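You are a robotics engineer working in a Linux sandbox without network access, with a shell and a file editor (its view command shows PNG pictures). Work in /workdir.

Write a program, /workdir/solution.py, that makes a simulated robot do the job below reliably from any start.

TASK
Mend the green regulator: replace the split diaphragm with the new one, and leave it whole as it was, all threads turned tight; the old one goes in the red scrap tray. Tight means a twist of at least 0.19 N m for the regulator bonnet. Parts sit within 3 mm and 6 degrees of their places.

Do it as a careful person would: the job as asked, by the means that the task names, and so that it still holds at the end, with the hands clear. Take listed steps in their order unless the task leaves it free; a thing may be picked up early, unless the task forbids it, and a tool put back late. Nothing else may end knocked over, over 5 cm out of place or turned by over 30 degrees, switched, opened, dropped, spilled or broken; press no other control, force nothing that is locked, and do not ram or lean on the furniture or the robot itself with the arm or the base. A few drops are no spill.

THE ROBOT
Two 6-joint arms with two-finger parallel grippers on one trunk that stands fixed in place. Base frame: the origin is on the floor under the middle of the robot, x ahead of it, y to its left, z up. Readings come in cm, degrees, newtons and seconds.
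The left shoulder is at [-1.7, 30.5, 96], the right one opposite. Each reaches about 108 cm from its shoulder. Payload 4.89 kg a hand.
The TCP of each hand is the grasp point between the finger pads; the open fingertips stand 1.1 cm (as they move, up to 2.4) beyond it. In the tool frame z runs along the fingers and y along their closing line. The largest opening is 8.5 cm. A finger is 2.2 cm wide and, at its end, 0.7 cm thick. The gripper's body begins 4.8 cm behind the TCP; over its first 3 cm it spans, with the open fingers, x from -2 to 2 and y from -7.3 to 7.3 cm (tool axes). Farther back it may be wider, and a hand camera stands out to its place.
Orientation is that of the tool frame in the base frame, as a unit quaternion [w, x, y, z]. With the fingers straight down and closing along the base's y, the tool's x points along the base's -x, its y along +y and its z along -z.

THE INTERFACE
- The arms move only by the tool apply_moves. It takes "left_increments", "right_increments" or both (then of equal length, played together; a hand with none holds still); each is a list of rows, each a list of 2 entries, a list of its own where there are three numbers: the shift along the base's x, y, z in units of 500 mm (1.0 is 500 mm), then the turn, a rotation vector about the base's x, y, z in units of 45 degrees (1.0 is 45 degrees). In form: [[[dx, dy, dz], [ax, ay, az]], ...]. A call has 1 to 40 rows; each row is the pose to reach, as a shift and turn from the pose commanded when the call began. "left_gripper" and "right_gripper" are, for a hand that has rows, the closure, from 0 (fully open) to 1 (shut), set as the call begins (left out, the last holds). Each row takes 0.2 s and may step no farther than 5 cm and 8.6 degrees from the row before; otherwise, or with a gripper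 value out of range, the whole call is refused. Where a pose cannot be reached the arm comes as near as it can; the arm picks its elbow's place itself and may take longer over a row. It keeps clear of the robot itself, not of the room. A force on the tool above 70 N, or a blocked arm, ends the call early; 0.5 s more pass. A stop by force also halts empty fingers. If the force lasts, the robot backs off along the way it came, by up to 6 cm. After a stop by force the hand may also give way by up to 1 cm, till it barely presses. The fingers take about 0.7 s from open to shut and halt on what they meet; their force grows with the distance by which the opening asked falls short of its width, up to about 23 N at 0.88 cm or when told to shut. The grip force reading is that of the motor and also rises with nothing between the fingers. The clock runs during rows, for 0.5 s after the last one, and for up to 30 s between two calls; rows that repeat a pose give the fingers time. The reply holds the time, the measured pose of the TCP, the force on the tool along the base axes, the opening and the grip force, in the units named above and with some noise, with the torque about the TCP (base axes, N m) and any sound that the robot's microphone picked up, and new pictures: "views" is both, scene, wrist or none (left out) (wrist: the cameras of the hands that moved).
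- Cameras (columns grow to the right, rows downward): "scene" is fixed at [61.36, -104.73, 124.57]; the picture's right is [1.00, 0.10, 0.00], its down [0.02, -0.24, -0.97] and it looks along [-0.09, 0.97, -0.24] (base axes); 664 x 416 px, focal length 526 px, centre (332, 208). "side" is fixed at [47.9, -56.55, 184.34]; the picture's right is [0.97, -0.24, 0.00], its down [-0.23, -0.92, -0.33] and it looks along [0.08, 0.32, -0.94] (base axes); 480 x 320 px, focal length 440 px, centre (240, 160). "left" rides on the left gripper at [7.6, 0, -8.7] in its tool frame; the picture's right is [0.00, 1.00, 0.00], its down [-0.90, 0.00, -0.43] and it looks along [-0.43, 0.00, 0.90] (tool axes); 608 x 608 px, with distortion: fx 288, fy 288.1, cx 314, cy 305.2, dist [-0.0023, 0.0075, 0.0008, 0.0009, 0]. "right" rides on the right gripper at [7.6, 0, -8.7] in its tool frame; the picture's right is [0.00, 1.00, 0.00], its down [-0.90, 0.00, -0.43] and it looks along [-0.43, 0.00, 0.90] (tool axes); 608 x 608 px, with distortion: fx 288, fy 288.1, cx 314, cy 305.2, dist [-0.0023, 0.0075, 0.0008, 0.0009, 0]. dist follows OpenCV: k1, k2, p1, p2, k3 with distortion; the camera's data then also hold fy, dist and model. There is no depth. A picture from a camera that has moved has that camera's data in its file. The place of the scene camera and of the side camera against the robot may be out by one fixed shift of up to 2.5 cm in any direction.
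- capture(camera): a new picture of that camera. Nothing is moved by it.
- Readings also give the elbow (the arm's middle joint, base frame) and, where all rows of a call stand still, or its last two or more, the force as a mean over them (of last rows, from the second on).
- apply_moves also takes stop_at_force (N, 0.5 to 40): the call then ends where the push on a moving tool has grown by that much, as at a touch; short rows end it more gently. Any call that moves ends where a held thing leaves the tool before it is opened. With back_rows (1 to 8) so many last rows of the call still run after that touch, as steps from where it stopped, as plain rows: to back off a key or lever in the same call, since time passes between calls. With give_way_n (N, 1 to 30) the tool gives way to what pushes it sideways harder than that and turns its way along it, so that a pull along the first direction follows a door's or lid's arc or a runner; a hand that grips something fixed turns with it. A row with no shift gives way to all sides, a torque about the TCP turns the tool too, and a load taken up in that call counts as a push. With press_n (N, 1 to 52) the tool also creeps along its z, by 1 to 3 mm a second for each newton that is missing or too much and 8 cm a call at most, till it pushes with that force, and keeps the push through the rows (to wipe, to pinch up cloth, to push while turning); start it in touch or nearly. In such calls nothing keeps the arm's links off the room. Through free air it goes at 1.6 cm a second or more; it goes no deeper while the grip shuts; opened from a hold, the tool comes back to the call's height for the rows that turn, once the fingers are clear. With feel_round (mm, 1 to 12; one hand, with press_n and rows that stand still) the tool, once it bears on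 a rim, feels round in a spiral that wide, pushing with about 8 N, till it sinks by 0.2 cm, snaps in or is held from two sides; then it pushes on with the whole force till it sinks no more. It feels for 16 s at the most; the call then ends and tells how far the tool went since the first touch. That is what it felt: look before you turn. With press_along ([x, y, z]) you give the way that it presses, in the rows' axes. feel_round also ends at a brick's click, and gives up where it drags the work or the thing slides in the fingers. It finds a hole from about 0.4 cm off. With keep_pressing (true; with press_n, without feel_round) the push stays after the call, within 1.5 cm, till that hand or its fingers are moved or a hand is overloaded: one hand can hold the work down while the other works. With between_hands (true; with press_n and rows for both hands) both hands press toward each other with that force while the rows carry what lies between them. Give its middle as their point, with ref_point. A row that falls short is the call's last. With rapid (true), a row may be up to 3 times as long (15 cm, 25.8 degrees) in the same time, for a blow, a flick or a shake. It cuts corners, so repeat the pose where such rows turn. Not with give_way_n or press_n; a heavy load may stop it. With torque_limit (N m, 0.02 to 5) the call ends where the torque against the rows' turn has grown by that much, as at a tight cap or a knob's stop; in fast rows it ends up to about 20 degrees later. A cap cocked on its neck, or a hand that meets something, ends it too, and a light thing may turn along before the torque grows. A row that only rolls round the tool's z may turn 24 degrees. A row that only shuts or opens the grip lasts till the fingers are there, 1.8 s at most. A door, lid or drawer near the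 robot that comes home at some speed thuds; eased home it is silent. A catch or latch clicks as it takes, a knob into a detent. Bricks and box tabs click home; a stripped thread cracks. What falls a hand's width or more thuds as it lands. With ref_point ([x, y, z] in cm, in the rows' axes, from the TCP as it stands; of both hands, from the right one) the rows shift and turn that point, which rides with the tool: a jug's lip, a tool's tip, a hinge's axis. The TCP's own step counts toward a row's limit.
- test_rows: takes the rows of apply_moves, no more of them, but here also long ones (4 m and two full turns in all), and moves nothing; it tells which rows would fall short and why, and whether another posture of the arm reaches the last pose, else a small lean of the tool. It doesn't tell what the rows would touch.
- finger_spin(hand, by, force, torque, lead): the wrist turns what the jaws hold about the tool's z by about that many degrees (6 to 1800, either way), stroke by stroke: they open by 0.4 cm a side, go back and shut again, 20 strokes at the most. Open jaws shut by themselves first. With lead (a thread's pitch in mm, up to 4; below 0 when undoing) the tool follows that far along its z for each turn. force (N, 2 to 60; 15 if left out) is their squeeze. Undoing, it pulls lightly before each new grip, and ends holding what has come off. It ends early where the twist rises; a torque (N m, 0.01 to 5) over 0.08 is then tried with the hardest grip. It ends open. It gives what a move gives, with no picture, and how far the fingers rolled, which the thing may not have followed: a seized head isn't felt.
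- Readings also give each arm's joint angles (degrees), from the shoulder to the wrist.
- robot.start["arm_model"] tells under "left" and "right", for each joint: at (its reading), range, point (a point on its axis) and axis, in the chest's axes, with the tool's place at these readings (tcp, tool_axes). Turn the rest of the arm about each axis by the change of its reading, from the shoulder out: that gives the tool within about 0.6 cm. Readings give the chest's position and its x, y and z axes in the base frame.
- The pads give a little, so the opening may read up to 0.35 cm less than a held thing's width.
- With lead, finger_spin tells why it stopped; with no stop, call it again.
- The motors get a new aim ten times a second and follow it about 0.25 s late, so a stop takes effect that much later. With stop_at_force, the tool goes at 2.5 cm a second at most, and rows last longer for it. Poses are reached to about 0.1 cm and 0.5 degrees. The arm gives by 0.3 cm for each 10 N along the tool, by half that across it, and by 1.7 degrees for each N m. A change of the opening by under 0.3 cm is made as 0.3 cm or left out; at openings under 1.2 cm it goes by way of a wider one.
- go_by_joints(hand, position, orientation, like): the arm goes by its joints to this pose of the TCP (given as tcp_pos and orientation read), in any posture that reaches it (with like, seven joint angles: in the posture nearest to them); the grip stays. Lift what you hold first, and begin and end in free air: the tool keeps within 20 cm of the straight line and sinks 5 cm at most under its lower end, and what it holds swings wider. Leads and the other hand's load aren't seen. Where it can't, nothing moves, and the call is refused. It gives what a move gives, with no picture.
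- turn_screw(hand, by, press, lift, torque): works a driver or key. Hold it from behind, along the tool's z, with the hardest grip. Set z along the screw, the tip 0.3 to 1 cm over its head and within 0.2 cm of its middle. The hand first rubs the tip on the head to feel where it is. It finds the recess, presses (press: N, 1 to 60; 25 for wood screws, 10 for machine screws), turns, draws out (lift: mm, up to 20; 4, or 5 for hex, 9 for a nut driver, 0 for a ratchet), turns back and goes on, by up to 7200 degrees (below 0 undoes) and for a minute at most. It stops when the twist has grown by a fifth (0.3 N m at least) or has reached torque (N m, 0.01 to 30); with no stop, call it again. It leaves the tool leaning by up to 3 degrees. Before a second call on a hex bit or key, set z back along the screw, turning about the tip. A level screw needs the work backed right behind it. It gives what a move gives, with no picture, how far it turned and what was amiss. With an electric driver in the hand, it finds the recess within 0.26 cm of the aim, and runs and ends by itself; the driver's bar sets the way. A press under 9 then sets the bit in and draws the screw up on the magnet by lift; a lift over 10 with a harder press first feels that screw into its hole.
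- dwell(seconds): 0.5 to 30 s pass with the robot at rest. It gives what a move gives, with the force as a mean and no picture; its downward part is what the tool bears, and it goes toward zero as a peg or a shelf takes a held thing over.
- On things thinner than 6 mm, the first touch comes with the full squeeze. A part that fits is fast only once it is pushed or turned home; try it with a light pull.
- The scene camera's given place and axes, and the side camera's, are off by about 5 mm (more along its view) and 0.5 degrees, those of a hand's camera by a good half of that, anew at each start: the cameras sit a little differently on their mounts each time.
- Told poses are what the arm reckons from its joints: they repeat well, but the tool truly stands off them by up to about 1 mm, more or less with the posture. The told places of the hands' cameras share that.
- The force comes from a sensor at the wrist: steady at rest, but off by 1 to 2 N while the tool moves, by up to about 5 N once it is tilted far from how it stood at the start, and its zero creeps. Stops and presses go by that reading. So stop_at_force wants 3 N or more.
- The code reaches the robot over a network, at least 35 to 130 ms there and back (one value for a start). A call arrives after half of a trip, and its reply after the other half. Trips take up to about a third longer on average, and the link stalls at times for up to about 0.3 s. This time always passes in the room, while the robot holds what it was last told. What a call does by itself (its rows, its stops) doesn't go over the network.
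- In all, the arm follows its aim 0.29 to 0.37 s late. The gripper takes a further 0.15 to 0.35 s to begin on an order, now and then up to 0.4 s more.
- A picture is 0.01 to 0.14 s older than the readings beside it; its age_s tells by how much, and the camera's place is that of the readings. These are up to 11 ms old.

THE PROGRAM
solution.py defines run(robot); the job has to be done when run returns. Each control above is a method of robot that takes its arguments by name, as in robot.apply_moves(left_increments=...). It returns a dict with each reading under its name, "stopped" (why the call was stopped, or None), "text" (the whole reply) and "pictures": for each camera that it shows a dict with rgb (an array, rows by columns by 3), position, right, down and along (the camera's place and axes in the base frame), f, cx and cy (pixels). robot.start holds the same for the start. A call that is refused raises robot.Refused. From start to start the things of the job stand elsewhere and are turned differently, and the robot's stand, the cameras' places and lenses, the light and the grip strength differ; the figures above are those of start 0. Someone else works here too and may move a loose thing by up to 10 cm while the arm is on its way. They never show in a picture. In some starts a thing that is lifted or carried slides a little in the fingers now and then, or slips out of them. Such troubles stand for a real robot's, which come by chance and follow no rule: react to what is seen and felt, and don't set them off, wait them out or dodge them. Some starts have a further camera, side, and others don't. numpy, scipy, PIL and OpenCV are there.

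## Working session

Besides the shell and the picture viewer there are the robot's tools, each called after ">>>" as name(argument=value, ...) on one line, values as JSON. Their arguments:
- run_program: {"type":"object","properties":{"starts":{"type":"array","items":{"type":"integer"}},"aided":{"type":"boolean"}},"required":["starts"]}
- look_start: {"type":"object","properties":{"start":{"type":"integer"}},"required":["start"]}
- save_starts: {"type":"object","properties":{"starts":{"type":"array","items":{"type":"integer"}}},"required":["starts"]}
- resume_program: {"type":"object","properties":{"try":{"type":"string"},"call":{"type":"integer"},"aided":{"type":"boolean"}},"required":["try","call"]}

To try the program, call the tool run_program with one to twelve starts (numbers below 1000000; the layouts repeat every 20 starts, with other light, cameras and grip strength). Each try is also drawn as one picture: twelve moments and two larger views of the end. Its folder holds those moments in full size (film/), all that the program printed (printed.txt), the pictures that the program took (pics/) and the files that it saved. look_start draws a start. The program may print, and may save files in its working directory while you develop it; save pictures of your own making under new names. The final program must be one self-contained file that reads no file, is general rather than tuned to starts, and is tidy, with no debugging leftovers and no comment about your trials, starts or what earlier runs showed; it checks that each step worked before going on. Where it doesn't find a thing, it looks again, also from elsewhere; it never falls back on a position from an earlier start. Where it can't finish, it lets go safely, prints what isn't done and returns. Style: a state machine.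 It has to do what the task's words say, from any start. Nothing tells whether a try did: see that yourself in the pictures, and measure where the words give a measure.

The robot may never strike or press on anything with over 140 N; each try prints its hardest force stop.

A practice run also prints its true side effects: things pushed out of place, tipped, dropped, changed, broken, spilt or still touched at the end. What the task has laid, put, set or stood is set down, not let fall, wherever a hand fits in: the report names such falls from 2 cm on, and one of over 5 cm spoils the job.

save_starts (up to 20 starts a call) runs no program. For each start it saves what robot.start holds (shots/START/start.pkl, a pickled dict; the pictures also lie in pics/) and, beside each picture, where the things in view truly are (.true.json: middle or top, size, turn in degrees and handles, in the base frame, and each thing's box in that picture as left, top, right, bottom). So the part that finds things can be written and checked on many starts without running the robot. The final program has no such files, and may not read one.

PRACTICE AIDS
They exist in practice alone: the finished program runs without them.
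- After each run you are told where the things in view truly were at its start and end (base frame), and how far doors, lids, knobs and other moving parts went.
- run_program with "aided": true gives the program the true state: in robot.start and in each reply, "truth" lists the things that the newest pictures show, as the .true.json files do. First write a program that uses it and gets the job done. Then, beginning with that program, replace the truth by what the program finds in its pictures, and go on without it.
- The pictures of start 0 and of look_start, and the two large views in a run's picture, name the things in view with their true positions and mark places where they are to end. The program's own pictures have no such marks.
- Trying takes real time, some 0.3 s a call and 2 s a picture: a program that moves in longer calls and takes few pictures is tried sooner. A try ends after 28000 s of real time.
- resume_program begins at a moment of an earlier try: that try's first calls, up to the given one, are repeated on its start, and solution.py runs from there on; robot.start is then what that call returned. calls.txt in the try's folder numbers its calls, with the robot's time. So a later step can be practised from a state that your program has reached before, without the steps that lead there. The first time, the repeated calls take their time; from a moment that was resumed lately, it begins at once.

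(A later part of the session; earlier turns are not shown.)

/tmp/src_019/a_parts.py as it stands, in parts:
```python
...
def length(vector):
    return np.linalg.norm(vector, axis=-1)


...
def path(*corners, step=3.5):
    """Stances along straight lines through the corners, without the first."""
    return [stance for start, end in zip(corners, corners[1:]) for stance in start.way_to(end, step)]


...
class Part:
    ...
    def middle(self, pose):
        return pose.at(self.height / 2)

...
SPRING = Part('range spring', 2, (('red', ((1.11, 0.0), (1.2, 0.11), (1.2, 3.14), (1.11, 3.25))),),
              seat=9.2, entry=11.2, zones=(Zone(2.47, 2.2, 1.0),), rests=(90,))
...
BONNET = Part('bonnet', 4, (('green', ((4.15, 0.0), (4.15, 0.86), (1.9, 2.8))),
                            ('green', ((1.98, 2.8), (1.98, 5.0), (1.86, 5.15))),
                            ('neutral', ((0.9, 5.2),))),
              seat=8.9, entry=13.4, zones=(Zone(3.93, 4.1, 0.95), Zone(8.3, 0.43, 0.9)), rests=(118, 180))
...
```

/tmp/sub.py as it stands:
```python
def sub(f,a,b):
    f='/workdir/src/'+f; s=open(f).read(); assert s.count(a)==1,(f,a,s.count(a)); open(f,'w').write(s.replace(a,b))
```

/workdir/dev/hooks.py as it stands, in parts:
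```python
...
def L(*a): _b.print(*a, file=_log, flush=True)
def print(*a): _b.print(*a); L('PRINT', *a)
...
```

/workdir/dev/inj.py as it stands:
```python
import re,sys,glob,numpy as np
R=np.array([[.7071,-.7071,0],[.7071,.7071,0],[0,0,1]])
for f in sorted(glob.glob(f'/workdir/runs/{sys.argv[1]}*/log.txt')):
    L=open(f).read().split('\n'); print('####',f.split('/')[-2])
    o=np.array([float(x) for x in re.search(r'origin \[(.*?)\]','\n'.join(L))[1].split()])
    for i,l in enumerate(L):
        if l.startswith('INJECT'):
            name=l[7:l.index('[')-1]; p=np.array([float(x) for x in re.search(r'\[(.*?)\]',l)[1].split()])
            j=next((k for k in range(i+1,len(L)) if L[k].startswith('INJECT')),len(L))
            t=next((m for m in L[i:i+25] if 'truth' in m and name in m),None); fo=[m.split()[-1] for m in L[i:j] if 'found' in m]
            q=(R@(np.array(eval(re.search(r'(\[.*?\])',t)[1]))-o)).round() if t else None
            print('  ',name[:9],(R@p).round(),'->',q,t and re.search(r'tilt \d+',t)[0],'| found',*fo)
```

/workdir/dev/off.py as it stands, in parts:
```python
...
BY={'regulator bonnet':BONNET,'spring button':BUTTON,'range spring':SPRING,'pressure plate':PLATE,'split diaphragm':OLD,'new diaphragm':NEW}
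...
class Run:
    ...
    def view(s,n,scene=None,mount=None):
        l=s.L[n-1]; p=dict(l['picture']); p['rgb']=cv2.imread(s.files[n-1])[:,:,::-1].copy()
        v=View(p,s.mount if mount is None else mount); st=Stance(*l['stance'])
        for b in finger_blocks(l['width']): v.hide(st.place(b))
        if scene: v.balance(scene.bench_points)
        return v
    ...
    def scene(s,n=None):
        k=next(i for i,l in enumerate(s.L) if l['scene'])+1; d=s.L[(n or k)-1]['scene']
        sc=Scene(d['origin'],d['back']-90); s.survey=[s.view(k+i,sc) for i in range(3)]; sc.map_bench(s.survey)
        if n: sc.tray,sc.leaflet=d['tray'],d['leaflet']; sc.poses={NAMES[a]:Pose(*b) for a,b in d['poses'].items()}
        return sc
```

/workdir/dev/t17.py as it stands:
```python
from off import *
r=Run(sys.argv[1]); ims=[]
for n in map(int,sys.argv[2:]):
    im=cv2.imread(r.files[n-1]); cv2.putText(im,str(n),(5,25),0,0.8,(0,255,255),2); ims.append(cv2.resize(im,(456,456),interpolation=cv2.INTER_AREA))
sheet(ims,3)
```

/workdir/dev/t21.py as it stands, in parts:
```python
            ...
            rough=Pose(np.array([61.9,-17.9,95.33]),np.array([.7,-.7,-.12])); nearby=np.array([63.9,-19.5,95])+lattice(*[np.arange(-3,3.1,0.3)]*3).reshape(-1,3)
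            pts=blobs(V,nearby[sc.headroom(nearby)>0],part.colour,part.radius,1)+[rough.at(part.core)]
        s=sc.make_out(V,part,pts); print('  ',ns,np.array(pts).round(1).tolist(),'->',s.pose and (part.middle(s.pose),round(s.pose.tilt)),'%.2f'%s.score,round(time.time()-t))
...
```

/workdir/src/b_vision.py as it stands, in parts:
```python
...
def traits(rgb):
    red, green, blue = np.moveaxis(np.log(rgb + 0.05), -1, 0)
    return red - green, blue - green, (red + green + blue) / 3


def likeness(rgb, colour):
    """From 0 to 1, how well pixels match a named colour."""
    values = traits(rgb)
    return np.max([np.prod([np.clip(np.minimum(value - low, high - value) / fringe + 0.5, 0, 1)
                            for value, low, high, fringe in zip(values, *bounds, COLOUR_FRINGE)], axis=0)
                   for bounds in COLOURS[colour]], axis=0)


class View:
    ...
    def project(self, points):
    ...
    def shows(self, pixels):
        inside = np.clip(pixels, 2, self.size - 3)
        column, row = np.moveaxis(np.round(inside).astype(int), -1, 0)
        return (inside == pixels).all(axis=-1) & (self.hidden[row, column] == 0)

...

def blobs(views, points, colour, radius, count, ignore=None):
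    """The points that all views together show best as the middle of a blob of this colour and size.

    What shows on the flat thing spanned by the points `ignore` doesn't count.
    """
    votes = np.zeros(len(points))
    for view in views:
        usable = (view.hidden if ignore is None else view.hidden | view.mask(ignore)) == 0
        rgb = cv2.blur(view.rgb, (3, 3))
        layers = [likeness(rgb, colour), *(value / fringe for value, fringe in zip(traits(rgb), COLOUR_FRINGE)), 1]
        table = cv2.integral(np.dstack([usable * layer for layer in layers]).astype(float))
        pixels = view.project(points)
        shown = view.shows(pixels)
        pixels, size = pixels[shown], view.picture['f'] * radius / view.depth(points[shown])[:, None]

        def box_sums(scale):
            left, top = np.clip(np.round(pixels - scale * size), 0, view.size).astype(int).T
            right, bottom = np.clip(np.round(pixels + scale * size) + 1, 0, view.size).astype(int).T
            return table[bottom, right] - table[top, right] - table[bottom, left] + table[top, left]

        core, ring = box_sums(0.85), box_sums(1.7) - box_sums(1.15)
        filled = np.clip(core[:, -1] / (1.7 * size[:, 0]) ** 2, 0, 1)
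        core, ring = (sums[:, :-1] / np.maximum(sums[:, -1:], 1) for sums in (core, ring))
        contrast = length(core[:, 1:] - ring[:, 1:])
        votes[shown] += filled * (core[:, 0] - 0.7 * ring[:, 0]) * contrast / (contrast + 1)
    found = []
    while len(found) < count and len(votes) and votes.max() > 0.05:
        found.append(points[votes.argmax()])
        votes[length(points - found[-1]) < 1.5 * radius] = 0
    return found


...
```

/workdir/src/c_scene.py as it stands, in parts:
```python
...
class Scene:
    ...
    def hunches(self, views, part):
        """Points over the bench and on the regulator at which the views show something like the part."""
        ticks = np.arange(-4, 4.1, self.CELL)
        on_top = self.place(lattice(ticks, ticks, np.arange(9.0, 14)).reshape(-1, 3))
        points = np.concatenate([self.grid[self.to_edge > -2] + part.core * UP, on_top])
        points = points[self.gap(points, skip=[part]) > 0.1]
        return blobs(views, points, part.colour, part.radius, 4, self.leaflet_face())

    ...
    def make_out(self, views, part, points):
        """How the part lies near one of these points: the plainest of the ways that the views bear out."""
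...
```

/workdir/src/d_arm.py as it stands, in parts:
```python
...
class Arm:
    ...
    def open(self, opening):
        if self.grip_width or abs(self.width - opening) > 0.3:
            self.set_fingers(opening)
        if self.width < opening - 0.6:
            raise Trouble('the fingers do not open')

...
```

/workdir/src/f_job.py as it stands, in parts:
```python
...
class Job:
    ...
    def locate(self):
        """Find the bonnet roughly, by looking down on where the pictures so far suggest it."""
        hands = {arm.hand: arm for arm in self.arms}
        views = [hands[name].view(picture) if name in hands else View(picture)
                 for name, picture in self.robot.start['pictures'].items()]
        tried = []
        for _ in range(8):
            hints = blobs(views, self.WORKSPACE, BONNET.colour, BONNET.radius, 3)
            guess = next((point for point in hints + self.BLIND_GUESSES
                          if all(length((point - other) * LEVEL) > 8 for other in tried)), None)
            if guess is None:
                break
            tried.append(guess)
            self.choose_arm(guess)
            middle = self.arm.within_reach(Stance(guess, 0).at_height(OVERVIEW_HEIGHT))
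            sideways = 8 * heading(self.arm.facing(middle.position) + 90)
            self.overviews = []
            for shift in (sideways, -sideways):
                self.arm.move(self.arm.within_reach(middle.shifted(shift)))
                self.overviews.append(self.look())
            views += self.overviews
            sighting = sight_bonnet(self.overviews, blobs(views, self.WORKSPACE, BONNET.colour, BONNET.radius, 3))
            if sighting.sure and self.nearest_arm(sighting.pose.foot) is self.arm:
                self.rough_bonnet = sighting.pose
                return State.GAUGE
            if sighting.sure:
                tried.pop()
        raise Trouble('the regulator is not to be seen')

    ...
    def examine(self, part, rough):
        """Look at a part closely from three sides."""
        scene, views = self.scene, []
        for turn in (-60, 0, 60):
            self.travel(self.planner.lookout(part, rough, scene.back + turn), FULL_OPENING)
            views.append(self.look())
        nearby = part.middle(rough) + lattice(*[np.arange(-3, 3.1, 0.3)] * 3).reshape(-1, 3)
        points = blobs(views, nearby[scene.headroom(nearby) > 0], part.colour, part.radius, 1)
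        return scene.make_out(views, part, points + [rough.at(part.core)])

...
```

>>> run_program(starts=[40,42,46,47,60,61,62,64], aided=true)

```text
start 40: the program ran to its end; ended at 749 s after 413 calls; force stops 0; side effects: none; picture: runs/020_start40/film.png
truly, at the start (base frame, cm): new diaphragm middle [48.9, -16.0, 91.2], turned -149.0 degrees; regulator bonnet middle [63.5, -21.4, 101.5], turned -45.0 degrees; red scrap tray top [74.0, -37.9, 90.4], turned -66.0 degrees; regulator leaflet middle [74.8, -9.0, 103.3], turned -45.0 degrees
truly, at the end (base frame, cm): new diaphragm middle [63.5, -21.3, 100.0], turned -72.0 degrees; pressure plate middle [63.5, -21.3, 99.7], turned 67.0 degrees; range spring middle [63.3, -13.3, 91.2], turned -121.0 degrees; spring button middle [62.7, -18.2, 91.6], turned 135.0 degrees; regulator bonnet middle [55.1, -15.2, 92.6], turned 85.0 degrees; split diaphragm middle [73.9, -38.0, 91.6], turned 129.0 degrees; red scrap tray top [74.2, -38.0, 90.4], turned -66.0 degrees
The bonnet slipped out of the fingers.
The spring button slipped out of the fingers.
The range spring slipped out of the fingers.
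The pressure plate slipped out of the fingers.
The split diaphragm slipped out of the fingers.
The new diaphragm slipped out of the fingers.
The pressure plate slipped out of the fingers.
Cannot go on: the hand cannot get at the range spring.
Not done: fitting the range spring, fitting the spring button, fitting the bonnet, tightening the bonnet.
pics 97 calls 413 cpu 102 extra {('FIND', 'bonnet'): 2, ('FIND', 'spring bu'): 1, ('FIND', 'range spr'): 1, ('FIND', 'pressure '): 5, ('FIND', 'split dia'): 1, ('FIND', 'new diaph'): 1, ('SEAT', 'pressure '): 5}

start 42: the program ran to its end; ended at 1324 s after 707 calls; force stops 0; side effects: mend spring on the floor; picture: runs/020_start42/film.png
truly, at the start (base frame, cm): new diaphragm middle [45.5, -1.9, 91.2], turned 158.0 degrees; regulator bonnet middle [67.0, -17.8, 101.5], turned -45.0 degrees; red scrap tray top [82.4, -40.6, 90.4], turned -50.0 degrees; red scrap tray middle [82.4, -40.6, 91.5], turned -50.0 degrees
truly, at the end (base frame, cm): new diaphragm middle [67.0, -17.7, 100.0], turned 168.0 degrees; pressure plate middle [67.0, -17.7, 99.7], turned -178.0 degrees; spring button middle [53.3, -7.5, 91.3], turned -123.0 degrees; regulator bonnet middle [55.8, 3.6, 92.9], turned -112.0 degrees; split diaphragm middle [82.1, -41.2, 91.6], turned -102.0 degrees; red scrap tray top [82.4, -40.7, 90.4], turned -50.0 degrees
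The bonnet slipped out of the fingers.
The spring button slipped out of the fingers.
The range spring slipped out of the fingers.
The pressure plate slipped out of the fingers.
The split diaphragm slipped out of the fingers.
The new diaphragm slipped out of the fingers.
The pressure plate slipped out of the fingers.
The range spring slipped out of the fingers.
Cannot go on: the range spring is not to be seen.
Not done: fitting the range spring, fitting the spring button, fitting the bonnet, tightening the bonnet.
pics 177 calls 707 cpu 166 extra {('FIND', 'bonnet'): 2, ('FIND', 'spring bu'): 2, ('FIND', 'range spr'): 4, ('FIND', 'pressure '): 5, ('FIND', 'split dia'): 1, ('SEAT', 'new diaph'): 2, ('FIND', 'new diaph'): 1, ('SEAT', 'pressure '): 7}

start 46: the program ran to its end; ended at 794 s after 373 calls; force stops 0; side effects: none; picture: runs/020_start46/film.png
truly, at the start (base frame, cm): new diaphragm middle [50.9, -10.3, 91.2], turned -100.0 degrees; regulator bonnet middle [63.5, -21.4, 101.5], turned -45.0 degrees; red scrap tray top [80.6, -37.0, 90.4], turned -41.0 degrees; regulator leaflet middle [70.3, -2.7, 103.3], turned -44.0 degrees
truly, at the end (base frame, cm): new diaphragm middle [50.9, -10.3, 91.2], turned -100.0 degrees; pressure plate middle [63.5, -21.4, 99.7], turned -45.0 degrees; range spring middle [78.5, -40.2, 91.6], turned 73.0 degrees; spring button middle [50.8, -19.9, 90.8], turned -143.0 degrees; regulator bonnet middle [42.3, -3.0, 92.6], turned -35.0 degrees; split diaphragm middle [63.5, -21.4, 100.0], turned -45.0 degrees; red scrap tray top [80.6, -37.0, 90.4], turned -41.0 degrees
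The bonnet slipped out of the fingers.
The spring button slipped out of the fingers.
The range spring slipped out of the fingers.
Cannot go on: the range spring is not to be seen.
Not done: laying the old diaphragm in the tray, fitting the new diaphragm, fitting the pressure plate, fitting the range spring, fitting the spring button, fitting the bonnet, tightening the bonnet.
pics 102 calls 373 cpu 121 extra {('FIND', 'bonnet'): 1, ('FIND', 'spring bu'): 1, ('FIND', 'range spr'): 1}

start 47: the program ran to its end; ended at 632 s after 323 calls; force stops 0; side effects: none; picture: runs/020_start47/film.png
truly, at the start (base frame, cm): new diaphragm middle [55.2, -22.4, 91.2], turned 88.0 degrees; regulator bonnet middle [67.0, -24.9, 101.5], turned -45.0 degrees; red scrap tray top [82.9, -45.5, 90.4], turned -20.0 degrees
truly, at the end (base frame, cm): new diaphragm middle [67.0, -24.9, 100.0], turned 174.0 degrees; pressure plate middle [55.2, 4.8, 90.7], turned -32.0 degrees; range spring middle [72.7, -41.3, 91.2], turned -156.0 degrees; spring button middle [79.1, -34.4, 90.8], turned 3.0 degrees; regulator bonnet middle [56.3, -15.0, 92.6], turned 33.0 degrees; split diaphragm middle [83.2, -45.5, 91.6], turned -60.0 degrees; red scrap tray top [83.0, -45.6, 90.4], turned -20.0 degrees
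The bonnet slipped out of the fingers.
The spring button slipped out of the fingers.
The range spring slipped out of the fingers.
The pressure plate slipped out of the fingers.
The split diaphragm slipped out of the fingers.
The new diaphragm slipped out of the fingers.
The pressure plate slipped out of the fingers.
Cannot go on: the way of the hand is blocked.
Not done: fitting the pressure plate, fitting the range spring, fitting the spring button, fitting the bonnet, tightening the bonnet.
pics 73 calls 323 cpu 66 extra {('FIND', 'bonnet'): 1, ('FIND', 'spring bu'): 1, ('FIND', 'range spr'): 1, ('FIND', 'pressure '): 3, ('FIND', 'split dia'): 1, ('SEAT', 'new diaph'): 2, ('FIND', 'new diaph'): 1, ('SEAT', 'pressure '): 2}

start 60: the program ran to its end; ended at 432 s after 215 calls; force stops 0; side effects: none; picture: runs/020_start60/film.png
truly, at the start (base frame, cm): new diaphragm middle [48.9, -16.0, 91.2], turned -149.0 degrees; regulator bonnet middle [63.5, -21.4, 101.5], turned -45.0 degrees; red scrap tray top [74.0, -37.9, 90.4], turned -66.0 degrees
truly, at the end (base frame, cm): new diaphragm middle [48.9, -16.0, 91.2], turned -149.0 degrees; pressure plate middle [54.1, -12.4, 90.7], turned 169.0 degrees; range spring middle [57.4, -12.5, 91.6], turned -47.0 degrees; spring button middle [79.2, -52.6, 90.8], turned -66.0 degrees; regulator bonnet middle [42.0, -4.3, 92.6], turned 174.0 degrees; split diaphragm middle [64.9, -23.8, 100.8], turned -47.0 degrees; red scrap tray top [74.0, -37.9, 90.4], turned -66.0 degrees
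The bonnet slipped out of the fingers.
The spring button slipped out of the fingers.
The range spring slipped out of the fingers.
The pressure plate slipped out of the fingers.
The split diaphragm slipped out of the fingers.
Cannot go on: the way of the hand is blocked.
Not done: laying the old diaphragm in the tray, fitting the new diaphragm, fitting the pressure plate, fitting the range spring, fitting the spring button, fitting the bonnet, tightening the bonnet.
pics 45 calls 215 cpu 32 extra {('FIND', 'bonnet'): 1, ('FIND', 'spring bu'): 2, ('FIND', 'range spr'): 1, ('FIND', 'pressure '): 1, ('FIND', 'split dia'): 1}

start 61: the program ran to its end; ended at 1207 s after 624 calls; force stops 0; side effects: none; picture: runs/020_start61/film.png
truly, at the start (base frame, cm): new diaphragm middle [64.5, 37.9, 91.2], turned 24.0 degrees; regulator bonnet middle [74.1, 31.7, 101.5], turned -45.0 degrees; red scrap tray top [90.8, 13.0, 90.4], turned -30.0 degrees
truly, at the end (base frame, cm): new diaphragm middle [74.2, 31.7, 100.0], turned 129.0 degrees; regulator bonnet middle [74.1, 31.7, 101.5], turned 3.0 degrees; split diaphragm middle [87.1, 14.3, 92.9], turned -48.0 degrees; red scrap tray top [90.8, 13.0, 90.4], turned -30.0 degrees
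The bonnet slipped out of the fingers.
The spring button slipped out of the fingers.
The range spring slipped out of the fingers.
The pressure plate slipped out of the fingers.
The split diaphragm slipped out of the fingers.
The new diaphragm slipped out of the fingers.
The pressure plate slipped out of the fingers.
The range spring slipped out of the fingers.
The range spring has slid in the fingers.
The spring button slipped out of the fingers.
The bonnet slipped out of the fingers.
Done: the regulator is whole on its new diaphragm, its bonnet tight, the old diaphragm in the tray.
pics 139 calls 624 cpu 136 extra {('FIND', 'bonnet'): 4, ('FIND', 'spring bu'): 3, ('FIND', 'range spr'): 2, ('FIND', 'pressure '): 3, ('FIND', 'split dia'): 1, ('FIND', 'new diaph'): 2, ('SEAT', 'new diaph'): 2, ('SEAT', 'pressure '): 2, ('SEAT', 'range spr'): 4, ('SEAT', 'spring bu'): 3, ('SEAT', 'bonnet'): 2}

start 62: the program ran to its end; ended at 503 s after 249 calls; force stops 0; side effects: mend split on the floor; mend split was dropped, not set down; picture: runs/020_start62/film.png
truly, at the start (base frame, cm): new diaphragm middle [45.5, -1.9, 91.2], turned 158.0 degrees; regulator bonnet middle [67.0, -17.8, 101.5], turned -45.0 degrees; red scrap tray top [82.4, -40.6, 90.4], turned -50.0 degrees; regulator leaflet middle [80.7, -7.3, 103.3], turned -45.0 degrees
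truly, at the end (base frame, cm): new diaphragm middle [45.5, -1.9, 91.2], turned 158.0 degrees; pressure plate middle [56.9, -1.4, 90.7], turned -67.0 degrees; range spring middle [73.2, -26.7, 91.6], turned -22.0 degrees; spring button middle [67.8, -30.8, 90.8], turned -131.0 degrees; regulator bonnet middle [55.9, -8.9, 92.6], turned -38.0 degrees; red scrap tray top [82.4, -40.6, 90.4], turned -50.0 degrees
The bonnet slipped out of the fingers.
The spring button slipped out of the fingers.
The range spring slipped out of the fingers.
The pressure plate slipped out of the fingers.
The split diaphragm slipped out of the fingers.
Cannot go on: the split diaphragm is not to be seen.
Not done: laying the old diaphragm in the tray, fitting the new diaphragm, fitting the pressure plate, fitting the range spring, fitting the spring button, fitting the bonnet, tightening the bonnet.
pics 58 calls 249 cpu 28 extra {('FIND', 'bonnet'): 1, ('FIND', 'spring bu'): 1, ('FIND', 'range spr'): 1, ('FIND', 'pressure '): 1, ('FIND', 'split dia'): 1}

start 64: the program ran to its end; ended at 437 s after 207 calls; force stops 0; side effects: none; picture: runs/020_start64/film.png
truly, at the start (base frame, cm): new diaphragm middle [55.5, -23.3, 91.2], turned -40.0 degrees; regulator bonnet middle [67.0, -24.9, 101.5], turned -45.0 degrees; red scrap tray top [72.9, -39.9, 90.4], turned -50.0 degrees; red scrap tray middle [72.9, -39.9, 91.5], turned -50.0 degrees
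truly, at the end (base frame, cm): new diaphragm middle [55.6, -23.9, 91.2], turned -38.0 degrees; pressure plate middle [62.8, -19.3, 91.2], turned -44.0 degrees; range spring middle [43.2, -9.8, 91.6], turned 142.0 degrees; spring button middle [51.2, -9.5, 91.3], turned 38.0 degrees; regulator bonnet middle [54.0, -16.9, 92.6], turned -7.0 degrees; split diaphragm middle [69.4, -29.2, 92.3], turned -67.0 degrees; red scrap tray top [73.5, -41.3, 90.4], turned -55.0 degrees
The bonnet slipped out of the fingers.
The spring button slipped out of the fingers.
The range spring slipped out of the fingers.
The pressure plate slipped out of the fingers.
The split diaphragm slipped out of the fingers.
Cannot go on: the way of the hand is blocked.
Not done: laying the old diaphragm in the tray, fitting the new diaphragm, fitting the pressure plate, fitting the range spring, fitting the spring button, fitting the bonnet, tightening the bonnet.
pics 44 calls 207 cpu 42 extra {('FIND', 'bonnet'): 1, ('FIND', 'spring bu'): 1, ('FIND', 'range spr'): 1, ('FIND', 'pressure '): 1, ('FIND', 'split dia'): 1}
```

```bash
cd /workdir; python dev/inj.py 020 | cut -c1-110; for s in 47 60 64; do echo "## $s"; grep -B22 -m1 "PRINT Cannot" runs/020_start$s/log.txt | cut -c1-165; done
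```

```text
#### 020_start40
   bonnet [-9. -1. 11.] -> [-16.  -0.   3.] tilt 2 | found 1
   spring bu [-14.  -0.   7.] -> [-3.  1.  2.] tilt 180 | found 157
   range spr [-15.   0.   7.] -> [-6.  6.  1.] tilt 90 | found 90
   pressure  [-4. -1. 13.] -> [-11.  -6.   1.] tilt 167 | found 167
   split dia [ 8. -2. 11.] -> [11.  4.  1.] tilt 0 | found 0
   new diaph [-0.  0. 11.] -> [-0.  0. 10.] tilt 0 | found 0 142 142
   pressure  [-13.  -9.   8.] -> [-14.  -9.   1.] tilt 180 | found 180 0 0
#### 020_start42
   bonnet [-3. -0. 15.] -> [-25.   2.   3.] tilt 2 | found 2
   spring bu [-1. -0. 14.] -> [-14.  -2.   1.] tilt 90 | found 90
   range spr [-0.  0. 13.] -> None None | found 0
   pressure  [ 3.  1. 13.] -> [ 3.  0. 10.] tilt 0 | found 1
   split dia [11. -2. 10.] -> [15. -5.  3.] tilt 32 | found 32 91
   new diaph [-11.  -2.   6.] -> [-11.  -2.   1.] tilt 0 | found 0 118 90
   pressure  [ 6.  1. 11.] -> [21.  5.  1.] tilt 180 | found 180 180 180 0 90
   range spr [-31.  -8.   7.] -> None None | found
#### 020_start46
   bonnet [-28.  -2.   4.] -> [-28.  -2.   3.] tilt 0 | found 0
   spring bu [-2. -2. 14.] -> [-2. -2. 10.] tilt 168 | found 13
   range spr [ 7. -4. 11.] -> [24. -3.  2.] tilt 90 | found
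#### 020_start47
   bonnet [-10.   0.   7.] -> [-15.  -1.   3.] tilt 0 | found 0
   spring bu [ 8.  1. 10.] -> [15.  2.  1.] tilt 180 | found 180
   range spr [ 4. -1. 12.] -> [16. -8.  1.] tilt 90 | found 90
   pressure  [-12.   2.   7.] -> [-12.   3.   2.] tilt 34 | found 35
   split dia [18. -3.  6.] -> [18. -3.  4.] tilt 0 | found 0
   new diaph [-9. -6.  6.] -> [-9. -6.  1.] tilt 0 | found 0
   pressure  [-16.   5.   7.] -> [-19.   5.   1.] tilt 180 | found 180 180
#### 020_start60
   bonnet [-3. -0. 15.] -> [-27.  -3.   3.] tilt 0 | found 0
   spring bu [-2.  0. 14.] -> [-3.  1. 10.] tilt 157 | found 157 0
   range spr [-10.   2.   7.] -> [-10.   2.   2.] tilt 0 | found 0
   pressure  [-7.  1. 11.] -> [-13.  -0.   1.] tilt 0 | found 0
   split dia [ 3. -1. 11.] -> None None | found
#### 020_start61
   bonnet [-8. -1. 14.] -> [-10.   2.   3.] tilt 2 | found 2
   spring bu [12. -4.  6.] -> [13. -3.  1.] tilt 0 | found 0
   range spr [ 0.  0. 13.] -> None None | found 0
   pressure  [-17.  -3.   5.] -> [-17.  -3.   1.] tilt 4 | found 4
   split dia [21. -3.  6.] -> [21. -3.  3.] tilt 27 | found 27 0
   new diaph [-23.  -6.   8.] -> [-23.  -6.   1.] tilt 0 | found 0 0 0
   pressure  [-9. -2. 11.] -> [-9. -2.  1.] tilt 0 | found 0
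   range spr [-9. -0.  9.] -> [-11.  -6.   1.] tilt 90 | found 90
   spring bu [ 6. -1. 12.] -> [ 7. -8.  1.] tilt 180 | found 180 0 0
   bonnet [-11.   0.   7.] -> [-11.   0.   3.] tilt 0 | found 0
#### 020_start62
   bonnet [-14.  -2.   4.] -> [-14.  -2.   3.] tilt 0 | found 0
   spring bu [14. -4.  5.] -> [10. -9.  1.] tilt 180 | found 180
   range spr [10. -2.  8.] -> [11. -2.  2.] tilt 0 | found 0
   pressure  [-19.   4.   5.] -> [-19.   4.   1.] tilt 0 | found 0
   split dia [ 5. -1. 11.] -> None None | found
#### 020_start64
   bonnet [-16.  -2.   6.] -> [-15.  -4.   3.] tilt 0 | found 0
   spring bu [-24.  -0.   4.] -> [-22.  -0.   1.] tilt 90 | found 90
   range spr [-20.  -4.   7.] -> [-28.  -6.   2.] tilt 180 | found 0
   pressure  [-7.  1. 11.] -> [-7.  1.  1.] tilt 13 | found 15
   split dia [ 6. -3. 11.] -> [8. 0. 1.] tilt 152 | found 151
## 47
   pic 70 call 309 [ 54.24   1.93 111.98] 45 0
     best_fit pressure plate [55.4   5.1  89.99] tilt 0 score 0.49 vis 1.00 err 
     best_fit pressure plate [55.02  4.62 91.49] tilt 142 score 0.99 vis 1.00 err 
     mv 310 t 601.7 n 1  [54.24, 1.93, 111.98] F [1.6, -0.1, 0.7] Tz -0.03 w 8.53 j7 -14.5 
     mv 311 t 605.2 n 14  [55.27, 4.99, 98.78] F [0.8, 0.1, 0.4] Tz 0.0 w 8.53 j7 47.3 
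   pic 71 call 312 [55.27  4.99 98.78] -15 0
     mv 313 t 606.3 n 1  [55.26, 4.98, 98.79] F [1.1, -0.2, 0.5] Tz 0.0 w 8.53 j7 47.3 
     mv 314 t 609.2 n 11  [55.26, 4.98, 98.8] F [0.5, 0.9, 0.8] Tz -0.01 w 8.53 j7 -12.6 
   pic 72 call 315 [55.26  4.98 98.8 ] 45 0
     mv 316 t 610.3 n 1  [55.26, 4.98, 98.8] F [0.8, 0.3, 0.9] Tz -0.01 w 8.53 j7 -12.6 
     mv 317 t 613.3 n 11  [55.26, 4.99, 98.81] F [0.6, -0.9, 0.7] Tz -0.01 w 8.53 j7 -72.7 
   pic 73 call 318 [55.26  4.99 98.81] 105 0
     best_fit pressure plate [55.3   5.16 89.99] tilt 0 score 0.19 vis 1.00 err 
     best_fit pressure plate [55.16  4.79 91.37] tilt 180 score 0.92 vis 1.00 err 
   found [55.16  4.79 91.37] [ 0. -0. -1.] 180
== choose pressure plate call 318
== grip pressure plate call 318
     grasp (array([55.41,  5.72, 92.41]), -105, 40, 5.9)
     mv 319 t 615.9 n 1  [55.24, 5.0, 100.07] F [0.6, 0.2, 0.4] Tz -0.03 w 8.53 j7 -72.7 
     mv 320 t 617.7 n 3 {'right_g': 0.3} [55.24, 5.01, 100.07] F [0.0, -0.2, -0.2] Tz -0.03 w 5.92 j7 -72.7 
     mv 321 t 623.2 n 24  [54.02, 7.45, 100.02] F [0.8, -0.6, -0.3] Tz -0.05 w 5.92 j7 98.4 
     mv 322 t 626.3 n 9  [52.78, 7.34, 100.19] F [0.5, -1.7, -1.6] Tz -0.04 w 5.92 j7 144.8 STOP  the arm was blocked; the commanded pose is n
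PRINT Cannot go on: the way of the hand is blocked.
## 60
   pic 43 call 203 [ 63.46 -21.4  111.66] 45 0
     fit split diaphragm [ 63.42 -21.45  98.75] tilt 0 score 0.86 vis 0.73 err [-0.08 -0.05 -0.05]
     mv 204 t 413.1 n 4  [63.42, -21.4, 105.19] F [-0.3, -0.6, 0.2] Tz 0.01 w 1.84 j7 -37.9 
   pic 44 call 205 [ 63.42 -21.4  105.19] 45 0
     fit split diaphragm [ 63.43 -21.44  98.75] tilt 0 score 0.89 vis 0.58 err [-0.07 -0.04 -0.05]
     mv 206 t 415.6 n 8 {'stop_at': 4} [63.44, -21.37, 101.65] F [-0.1, -0.8, -0.5] Tz 0.02 w 1.84 j7 -37.9 
   pic 45 call 207 [ 63.44 -21.37 101.65] 45 0
     fit split diaphragm [ 63.45 -21.46  98.75] tilt 0 score 0.94 vis 0.53 err [-0.05 -0.06 -0.05]
     mv 208 t 417.4 n 3 {'right_g': 1.0} [63.44, -21.38, 101.64] F [-0.3, -0.3, -0.2] Tz 0.02 w 1.0 j7 -37.9 
== lift split diaphragm call 208
     mv 209 t 419.2 n 5 {'stop_at': 8} [63.42, -21.41, 103.92] F [0.1, -0.4, -0.6] Tz 0.0 w 1.0 j7 -37.9 
== scrap split diaphragm call 209
     route gap 1.54 12 z 14 14 14 14 14 14 12 9 9 9 9 8
     mv 210 t 420.9 n 4  [64.91, -23.92, 104.09] F [-0.2, -0.5, -0.7] Tz 0.0 w 1.0 j7 -40.4 
INJECT split diaphragm [ 1.4  -2.56 11.25] 0
     mv 211 t 422.6 n 3 {'right_g': 0.71} [64.91, -23.92, 104.07] F [-0.4, -0.4, -0.3] Tz -0.01 w 2.56 j7 -40.4 
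     mv 212 t 424.4 n 3 {'right_g': 1.0} [64.91, -23.92, 104.09] F [0.0, -0.4, -0.1] Tz -0.01 w 1.0 j7 -40.4 
PRINT The split diaphragm slipped out of the fingers.
== choose split diaphragm call 212
== find split diaphragm call 212
     mv 213 t 425.5 n 3  [64.96, -23.91, 109.3] F [0.0, -0.6, -0.1] Tz -0.02 w 0.0 j7 -40.4 STOP  the held thing left the tool; the commanded 
     mv 214 t 427.9 n 3 {'right_g': 0.0} [64.95, -23.91, 109.3] F [-0.1, -0.5, -0.2] Tz -0.02 w 8.53 j7 -40.4 
PRINT Cannot go on: the way of the hand is blocked.
## 64
   cpu 9.1
   found [ 72.37 -29.59  92.53] [ 0.3  -0.38 -0.87] 151
== choose split diaphragm call 192
== grip split diaphragm call 192
     grasp (array([ 72.56, -30.19,  93.1 ]), 105, 40, 7.9)
     mv 193 t 409.4 n 1  [72.69, -30.08, 101.28] F [0.2, 0.2, 0.2] Tz -0.04 w 8.47 j7 -125.9 
     mv 194 t 411.1 n 3 {'right_g': 0.08} [72.69, -30.08, 101.29] F [0.2, 0.3, 0.0] Tz -0.03 w 7.88 j7 -125.9 
     mv 195 t 413.6 n 9  [74.26, -36.39, 100.83] F [-0.3, 0.0, -0.1] Tz -0.01 w 7.88 j7 -130.2 
   pic 42 call 196 [ 74.26 -36.39 100.83] 105 40
     fit split diaphragm [ 72.38 -29.68  92.53] tilt 151 score 0.70 vis 0.73 err 
     mv 197 t 415.4 n 4  [73.15, -32.49, 95.75] F [0.1, -0.6, 0.9] Tz 0.02 w 7.88 j7 -127.2 
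   pic 43 call 198 [ 73.15 -32.49  95.75] 105 40
     fit split diaphragm [ 72.32 -29.92  92.53] tilt 151 score 0.51 vis 0.43 err 
     mv 199 t 417.7 n 7 {'stop_at': 4} [72.51, -30.54, 93.13] F [-0.9, -0.8, 0.2] Tz -0.07 w 7.88 j7 -125.6 
   pic 44 call 200 [ 72.51 -30.54  93.13] 105 40
     fit split diaphragm [ 72.5  -30.7   92.53] tilt 151 score 0.32 vis 0.38 err 
     mv 201 t 419.8 n 3 {'right_g': 1.0} [72.51, -30.54, 93.12] F [-0.6, -1.1, 0.2] Tz -0.05 w 6.19 j7 -125.6 
== lift split diaphragm call 201
     mv 202 t 422.1 n 8 {'stop_at': 8} [73.07, -32.69, 95.79] F [-0.3, -0.4, -0.3] Tz -0.03 w 6.19 j7 -127.4 
== scrap split diaphragm call 202
     route gap 0.10 14 z 12 12 12 11 9 9 9 9 10 10 10 10 10 9
     mv 203 t 424.6 n 3 {'stop_at': 6} [73.11, -32.68, 99.16] F [-0.3, -1.1, -0.5] Tz -0.04 w 6.16 j7 -127.4 STOP  the force on the tool changed by as much as 
PRINT Cannot go on: the way of the hand is blocked.
```

```bash
cd /workdir; n=$(grep -n INJECT runs/020_start46/log.txt | tail -1 | cut -d: -f1); tail -n +$n runs/020_start46/log.txt | grep -v " mv \|route gap\|== choose" | cut -c1-120 | head -44; cd dev; python t17.py 020_start46 31 32 33 34 35 36
```

```text
INJECT range spring [ 1.91 -7.56 10.81] 0
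PRINT The range spring slipped out of the fingers.
== find range spring call 139
      truth range spring [78.5, -40.2, 91.6] tilt 90 [89.9, 93.3]
   pic 28 call 143 [ 63.66 -21.36 112.02] 45 0
     best_fit range spring [ 73.4  -36.76  90.44] tilt 0 score 0.28 vis 0.62 err 
     best_fit range spring [ 89.99 -36.95  91.23] tilt 90 score 0.55 vis 0.37 err 
     best_fit range spring [ 72.22 -36.01  93.  ] tilt 16 score 0.54 vis 1.00 err 
   pic 29 call 146 [ 88.98 -38.26  98.47] -15 0
   pic 30 call 149 [ 88.99 -38.27  98.46] 45 0
   pic 31 call 152 [ 89.   -38.27  98.45] 105 0
     best_fit range spring [ 89.18 -38.32  90.04] tilt 0 score 0.11 vis 0.79 err 
     best_fit range spring [ 89.01 -38.01  91.63] tilt 90 score 0.29 vis 0.64 err 
     best_fit range spring [ 88.83 -38.25  91.78] tilt 90 score 0.36 vis 0.73 err 
   pic 32 call 155 [ 63.69 -21.36 112.03] 46 0
     best_fit range spring [ 73.42 -36.69  90.44] tilt 0 score 0.44 vis 0.62 err 
     best_fit range spring [ 89.92 -36.9   91.29] tilt 90 score 0.58 vis 0.37 err 
     best_fit range spring [ 79.5  -29.76  93.27] tilt 51 score 0.53 vis 1.00 err 
   pic 33 call 158 [ 88.93 -38.26  98.47] -15 0
   pic 34 call 161 [ 88.94 -38.28  98.49] 45 0
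   pic 35 call 164 [ 88.95 -38.28  98.48] 105 0
     best_fit range spring [ 89.19 -38.25  90.04] tilt 0 score 0.06 vis 0.79 err 
     best_fit range spring [ 89.07 -37.93  91.63] tilt 90 score 0.29 vis 0.63 err 
     best_fit range spring [ 89.03 -38.02  91.95] tilt 94 score 0.29 vis 0.66 err 
   pic 36 call 167 [ 61.36 -23.47 112.04] 45 0
     best_fit range spring [ 81.71 -44.3   90.04] tilt 0 score 0.46 vis 0.88 err 
     best_fit range spring [ 90.06 -37.05  91.23] tilt 90 score 0.62 vis 0.37 err 
     best_fit range spring [ 78.24 -29.45  93.92] tilt 120 score 0.53 vis 0.93 err 
   pic 37 call 170 [ 89.01 -38.36  98.43] -15 0
   pic 38 call 173 [ 89.01 -38.37  98.42] 45 0
   pic 39 call 176 [ 89.01 -38.38  98.42] 105 0
     best_fit range spring [ 89.2  -38.76  90.04] tilt 0 score 0.12 vis 0.81 err 
     best_fit range spring [ 88.98 -38.05  91.63] tilt 90 score 0.30 vis 0.63 err 
     best_fit range spring [ 86.05 -37.38  92.05] tilt 97 score 0.31 vis 0.74 err 
   pic 40 call 180 [ 50.08 -12.21 112.06] 45 0
     best_fit range spring [ 65.97 -25.04  99.24] tilt 0 score 0.17 vis 0.88 err 
     best_fit range spring [ 73.14 -36.45  91.64] tilt 90 score 0.00 vis 0.00 err 
     best_fit range spring [ 70.45 -35.16  93.89] tilt 100 score 0.60 vis 0.46 err 
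   pic 41 call 183 [ 71.73 -34.19 101.08] -15 0
   pic 42 call 186 [ 71.72 -34.2  101.09] 45 0
   pic 43 call 189 [ 71.72 -34.2  101.09] 105 0
     best_fit range spring [ 73.24 -36.83  90.44] tilt 0 score 0.32 vis 0.61 err 
     best_fit range spring [ 72.42 -35.62  91.63] tilt 90 score 0.44 vis 0.59 err 
     best_fit range spring [ 73.28 -37.24  94.03] tilt 162 score 0.43 vis 0.76 err 
```

View /workdir/dev/a.png

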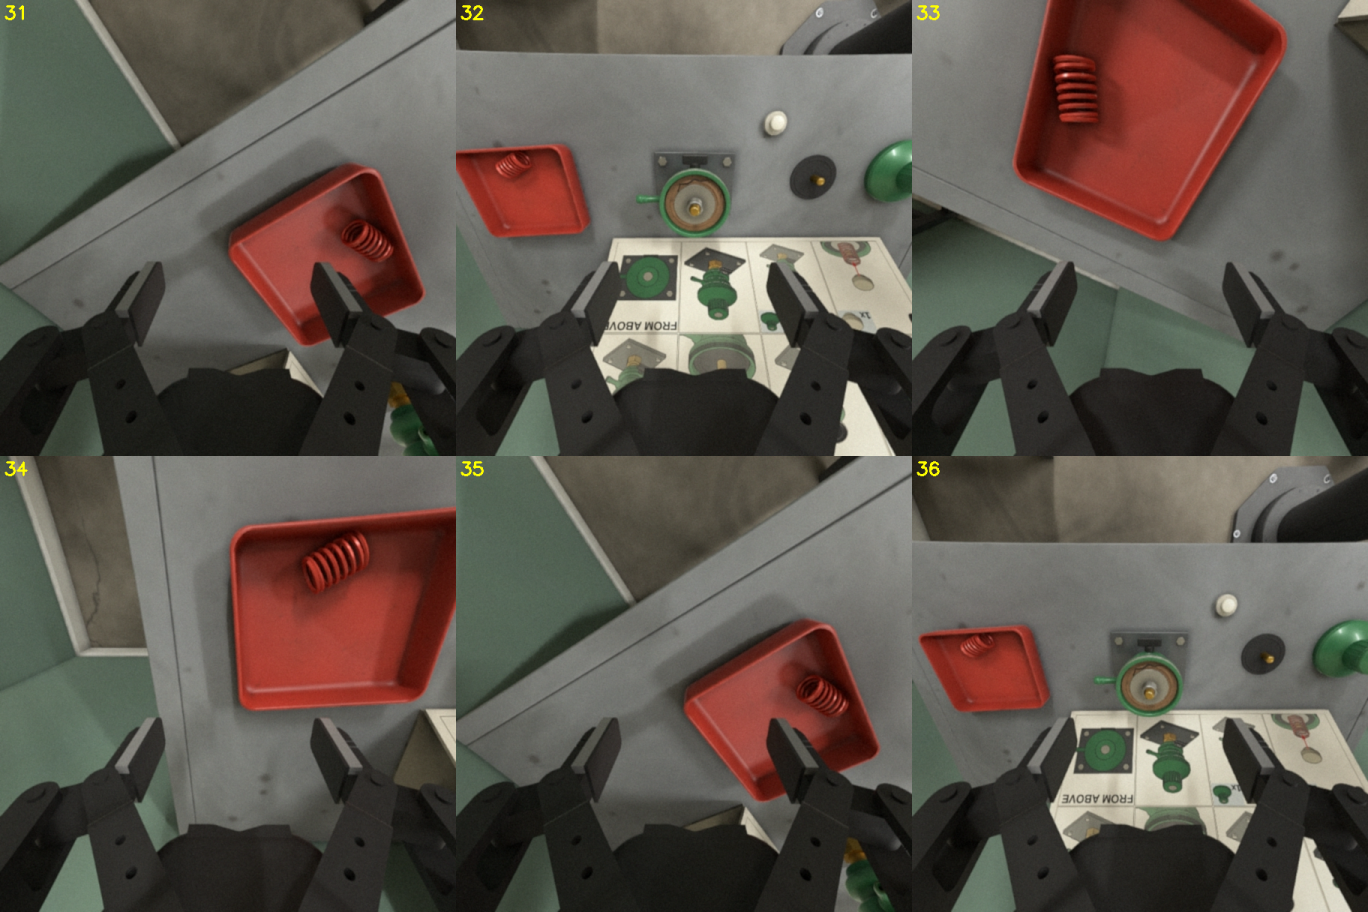

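View /workdir/runs/020_start47/film.png

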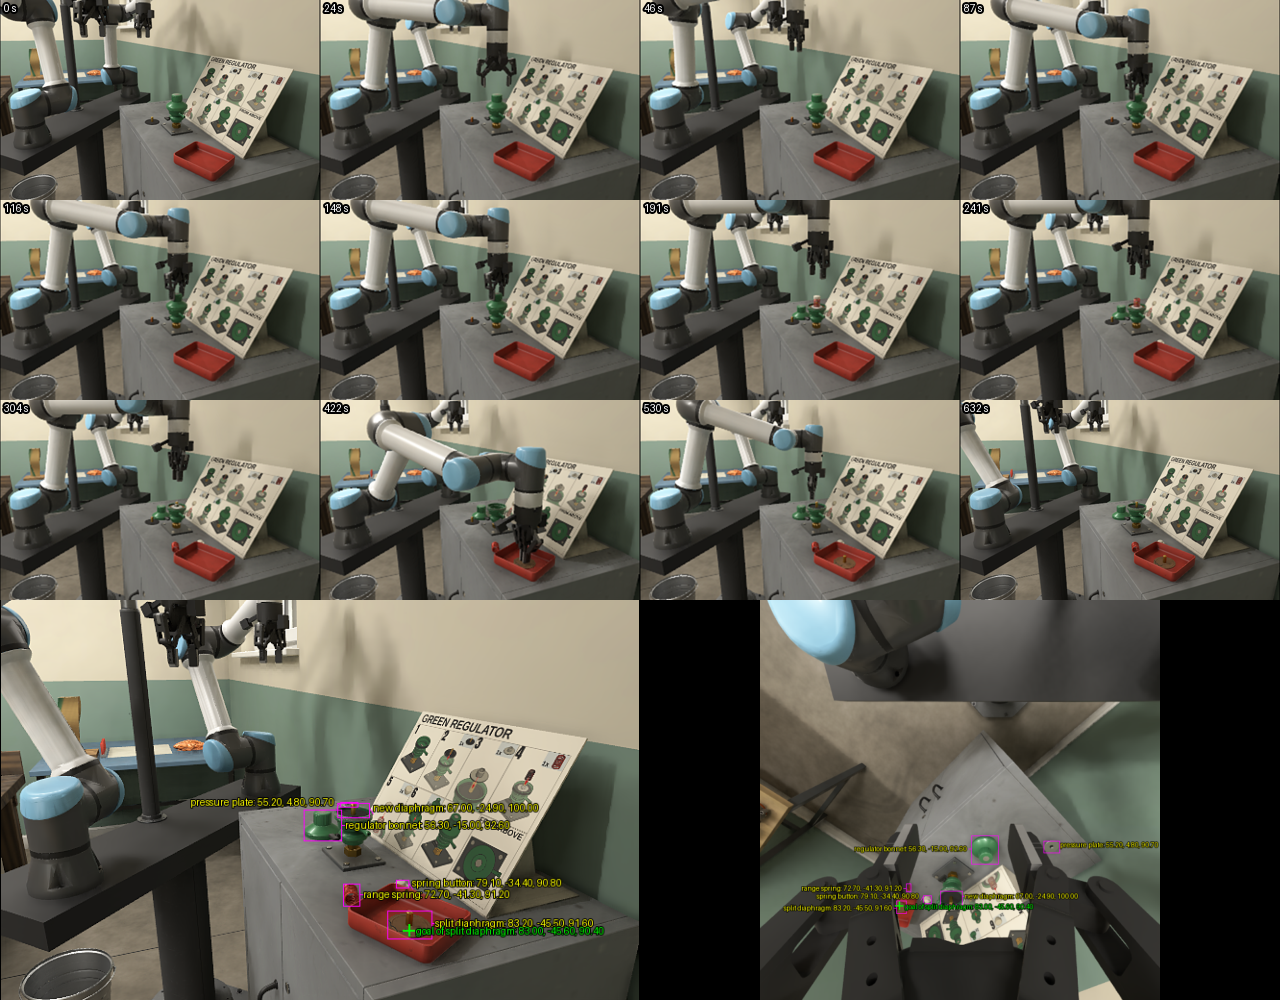

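```bash
cd /workdir; python - <<'E'
import sys; sys.path.insert(0,'/tmp')
from sub import sub
sub('b_vision.py','''def blobs(views, points, colour, radius, count, ignore=None):
    """The points that all views together show best as the middle of a blob of this colour and size.
''','''def ribbing(rgb):
    """From 0 to 1, how steeply the brightness changes at each pixel, as it does all over the coils of a spring."""
    slope = np.hypot(*np.gradient(traits(rgb)[2]))
    return np.clip(slope / 0.03 - 0.5, 0, 1)


def blobs(views, points, part, count, ignore=None):
    """The points that all views together show best as the middle of a blob that looks like the part.
''')
sub('b_vision.py','''        layers = [likeness(rgb, colour), *(''','''        match = likeness(rgb, part.colour) * (ribbing(rgb) if part is SPRING else 1)
        layers = [match, *(''')
sub('b_vision.py',"view.picture['f'] * radius / view.depth","view.picture['f'] * part.radius / view.depth")
sub('b_vision.py',"< 1.5 * radius] = 0","< 1.5 * part.radius] = 0")
sub('c_scene.py',"blobs(views, points, part.colour, part.radius, 4,","blobs(views, points, part, 4,")
s=open('/workdir/src/f_job.py').read().replace('BONNET.colour, BONNET.radius','BONNET').replace('part.colour, part.radius','part'); open('/workdir/src/f_job.py','w').write(s)
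for t in ('t16','t21'):
    s=open(f'/workdir/dev/{t}.py').read().replace('part.colour,part.radius','part'); open(f'/workdir/dev/{t}.py','w').write(s)
E
cat > dev/t22.py <<'E'
from off import *
import re
# spring hunches in every high look of a search for it
def truth_of(l,part): return next((t for n,t in l['truth'].items() if BY.get(n) is part),None)
for name in sorted(os.path.basename(d) for p in sys.argv[1:] for d in glob.glob('/workdir/runs/'+p)):
    log=open(f'/workdir/runs/{name}/log.txt').read().split('== '); r=None; k=0
    for b in log:
        if not b.startswith('find range'): continue
        r=r or Run(name)
        for n in [int(x) for x in re.findall(r'pic (\d+) call',b)]:
            l=r.L[n-1]
            if abs(l['stance'][0][2]-l['scene']['origin'][2]-22)>0.4 or k>5: continue
            k+=1; sc=r.scene(n); V=[r.view(n,sc)]; t=np.array(truth_of(l,SPRING)['centre']); H=sc.hunches(V,SPRING); s=sc.make_out(V,SPRING,H)
            print(name,n,'shown',int(V[0].shows(V[0].project(t))),[round(float(length(h-t)),1) for h in H],s.pose and 'err %.1f tilt %d s%.2f e%.0f'%(length(SPRING.middle(s.pose)-t),s.pose.tilt,s.score,s.evidence),flush=True)
E
cd dev; python t22.py '020*' '018_start4[0124]' '019_start55' 016_start39 2>&1 | cut -c1-130
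```

```text
016_start39 42 shown 1 [0.5, 26.2, 28.5, 24.3] err 0.1 tilt 90 s0.71 e35
018_start40 56 shown 1 [0.7, 36.6, 49.7, 47.7] err 0.1 tilt 90 s0.74 e38
018_start41 24 shown 1 [0.9, 46.9, 52.7, 1.1] err 0.2 tilt 0 s0.84 e52
018_start42 24 shown 1 [2.2, 1.6, 10.7, 1.4] err 0.2 tilt 0 s0.97 e72
018_start42 47 shown 1 [14.7, 1.2, 8.7, 2.7] err 3.0 tilt 156 s0.73 e31
018_start42 132 shown 1 [0.2, 9.2, 18.4, 7.2] err 0.2 tilt 0 s0.96 e50
018_start44 25 shown 1 [0.5, 35.8, 21.7, 22.9] err 0.0 tilt 0 s0.87 e46
018_start44 74 shown 1 [0.8, 12.5, 11.5, 12.5] err 0.3 tilt 123 s0.94 e33
018_start44 78 shown 1 [0.8, 12.5, 11.5, 21.3] err 0.6 tilt 126 s0.94 e33
018_start44 82 shown 1 [12.2, 27.9, 26.3, 18.0] err 24.8 tilt 98 s0.50 e16
018_start44 86 shown 1 [0.9, 12.9, 11.3, 18.2] err 0.4 tilt 177 s0.94 e35
018_start44 90 shown 1 [11.8, 17.8, 23.5, 26.9] err 26.0 tilt 157 s0.62 e29
019_start55 40 shown 1 [0.1, 25.1, 12.8, 15.1] err 0.1 tilt 0 s0.98 e53
020_start40 27 shown 1 [0.7, 21.4, 32.7, 21.3] err 0.0 tilt 90 s0.68 e21
020_start42 24 shown 1 [2.2, 0.8, 10.7, 29.0] err 0.3 tilt 0 s0.97 e73
020_start42 51 shown 1 [16.0, 0.5, 8.4, 3.8] err 3.8 tilt 20 s0.64 e22
020_start42 123 shown 1 [0.7, 1.4] err 0.2 tilt 90 s0.75 e38
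020_start42 130 shown 1 [] None
020_start42 131 shown 1 [] None
020_start42 132 shown 0 [51.2, 51.9, 57.3, 55.2] err 52.5 tilt 90 s0.47 e5
020_start46 28 shown 1 [5.7, 2.0, 6.1, 1.3] err 1.1 tilt 90 s0.59 e20
020_start46 32 shown 1 [4.6, 2.0, 10.6, 1.5] err 1.1 tilt 90 s0.54 e17
020_start46 36 shown 1 [6.9, 4.9, 2.3, 5.8] err 4.7 tilt 90 s0.59 e18
020_start46 40 shown 0 [23.0, 8.0, 11.2, 11.1] err 11.7 tilt 97 s0.52 e14
020_start46 44 shown 1 [5.7, 11.4, 1.1, 6.4] err 2.0 tilt 143 s0.73 e29
020_start46 48 shown 0 [] None
020_start47 24 shown 1 [0.9, 1.3, 8.1, 6.4] err 0.1 tilt 90 s0.90 e72
020_start60 32 shown 1 [0.4, 23.6, 34.7, 25.2] err 0.0 tilt 0 s0.82 e41
020_start61 24 shown 1 [1.4, 24.4, 30.8, 28.1] err 0.1 tilt 0 s0.99 e75
020_start61 87 shown 1 [0.5, 1.9, 2.3] err 0.0 tilt 90 s0.79 e48
020_start62 24 shown 1 [0.2, 12.8, 15.3, 17.9] err 0.1 tilt 0 s0.95 e55
020_start64 24 shown 0 [1.2, 48.3, 37.5, 36.1] err 0.1 tilt 0 s0.73 e32
```

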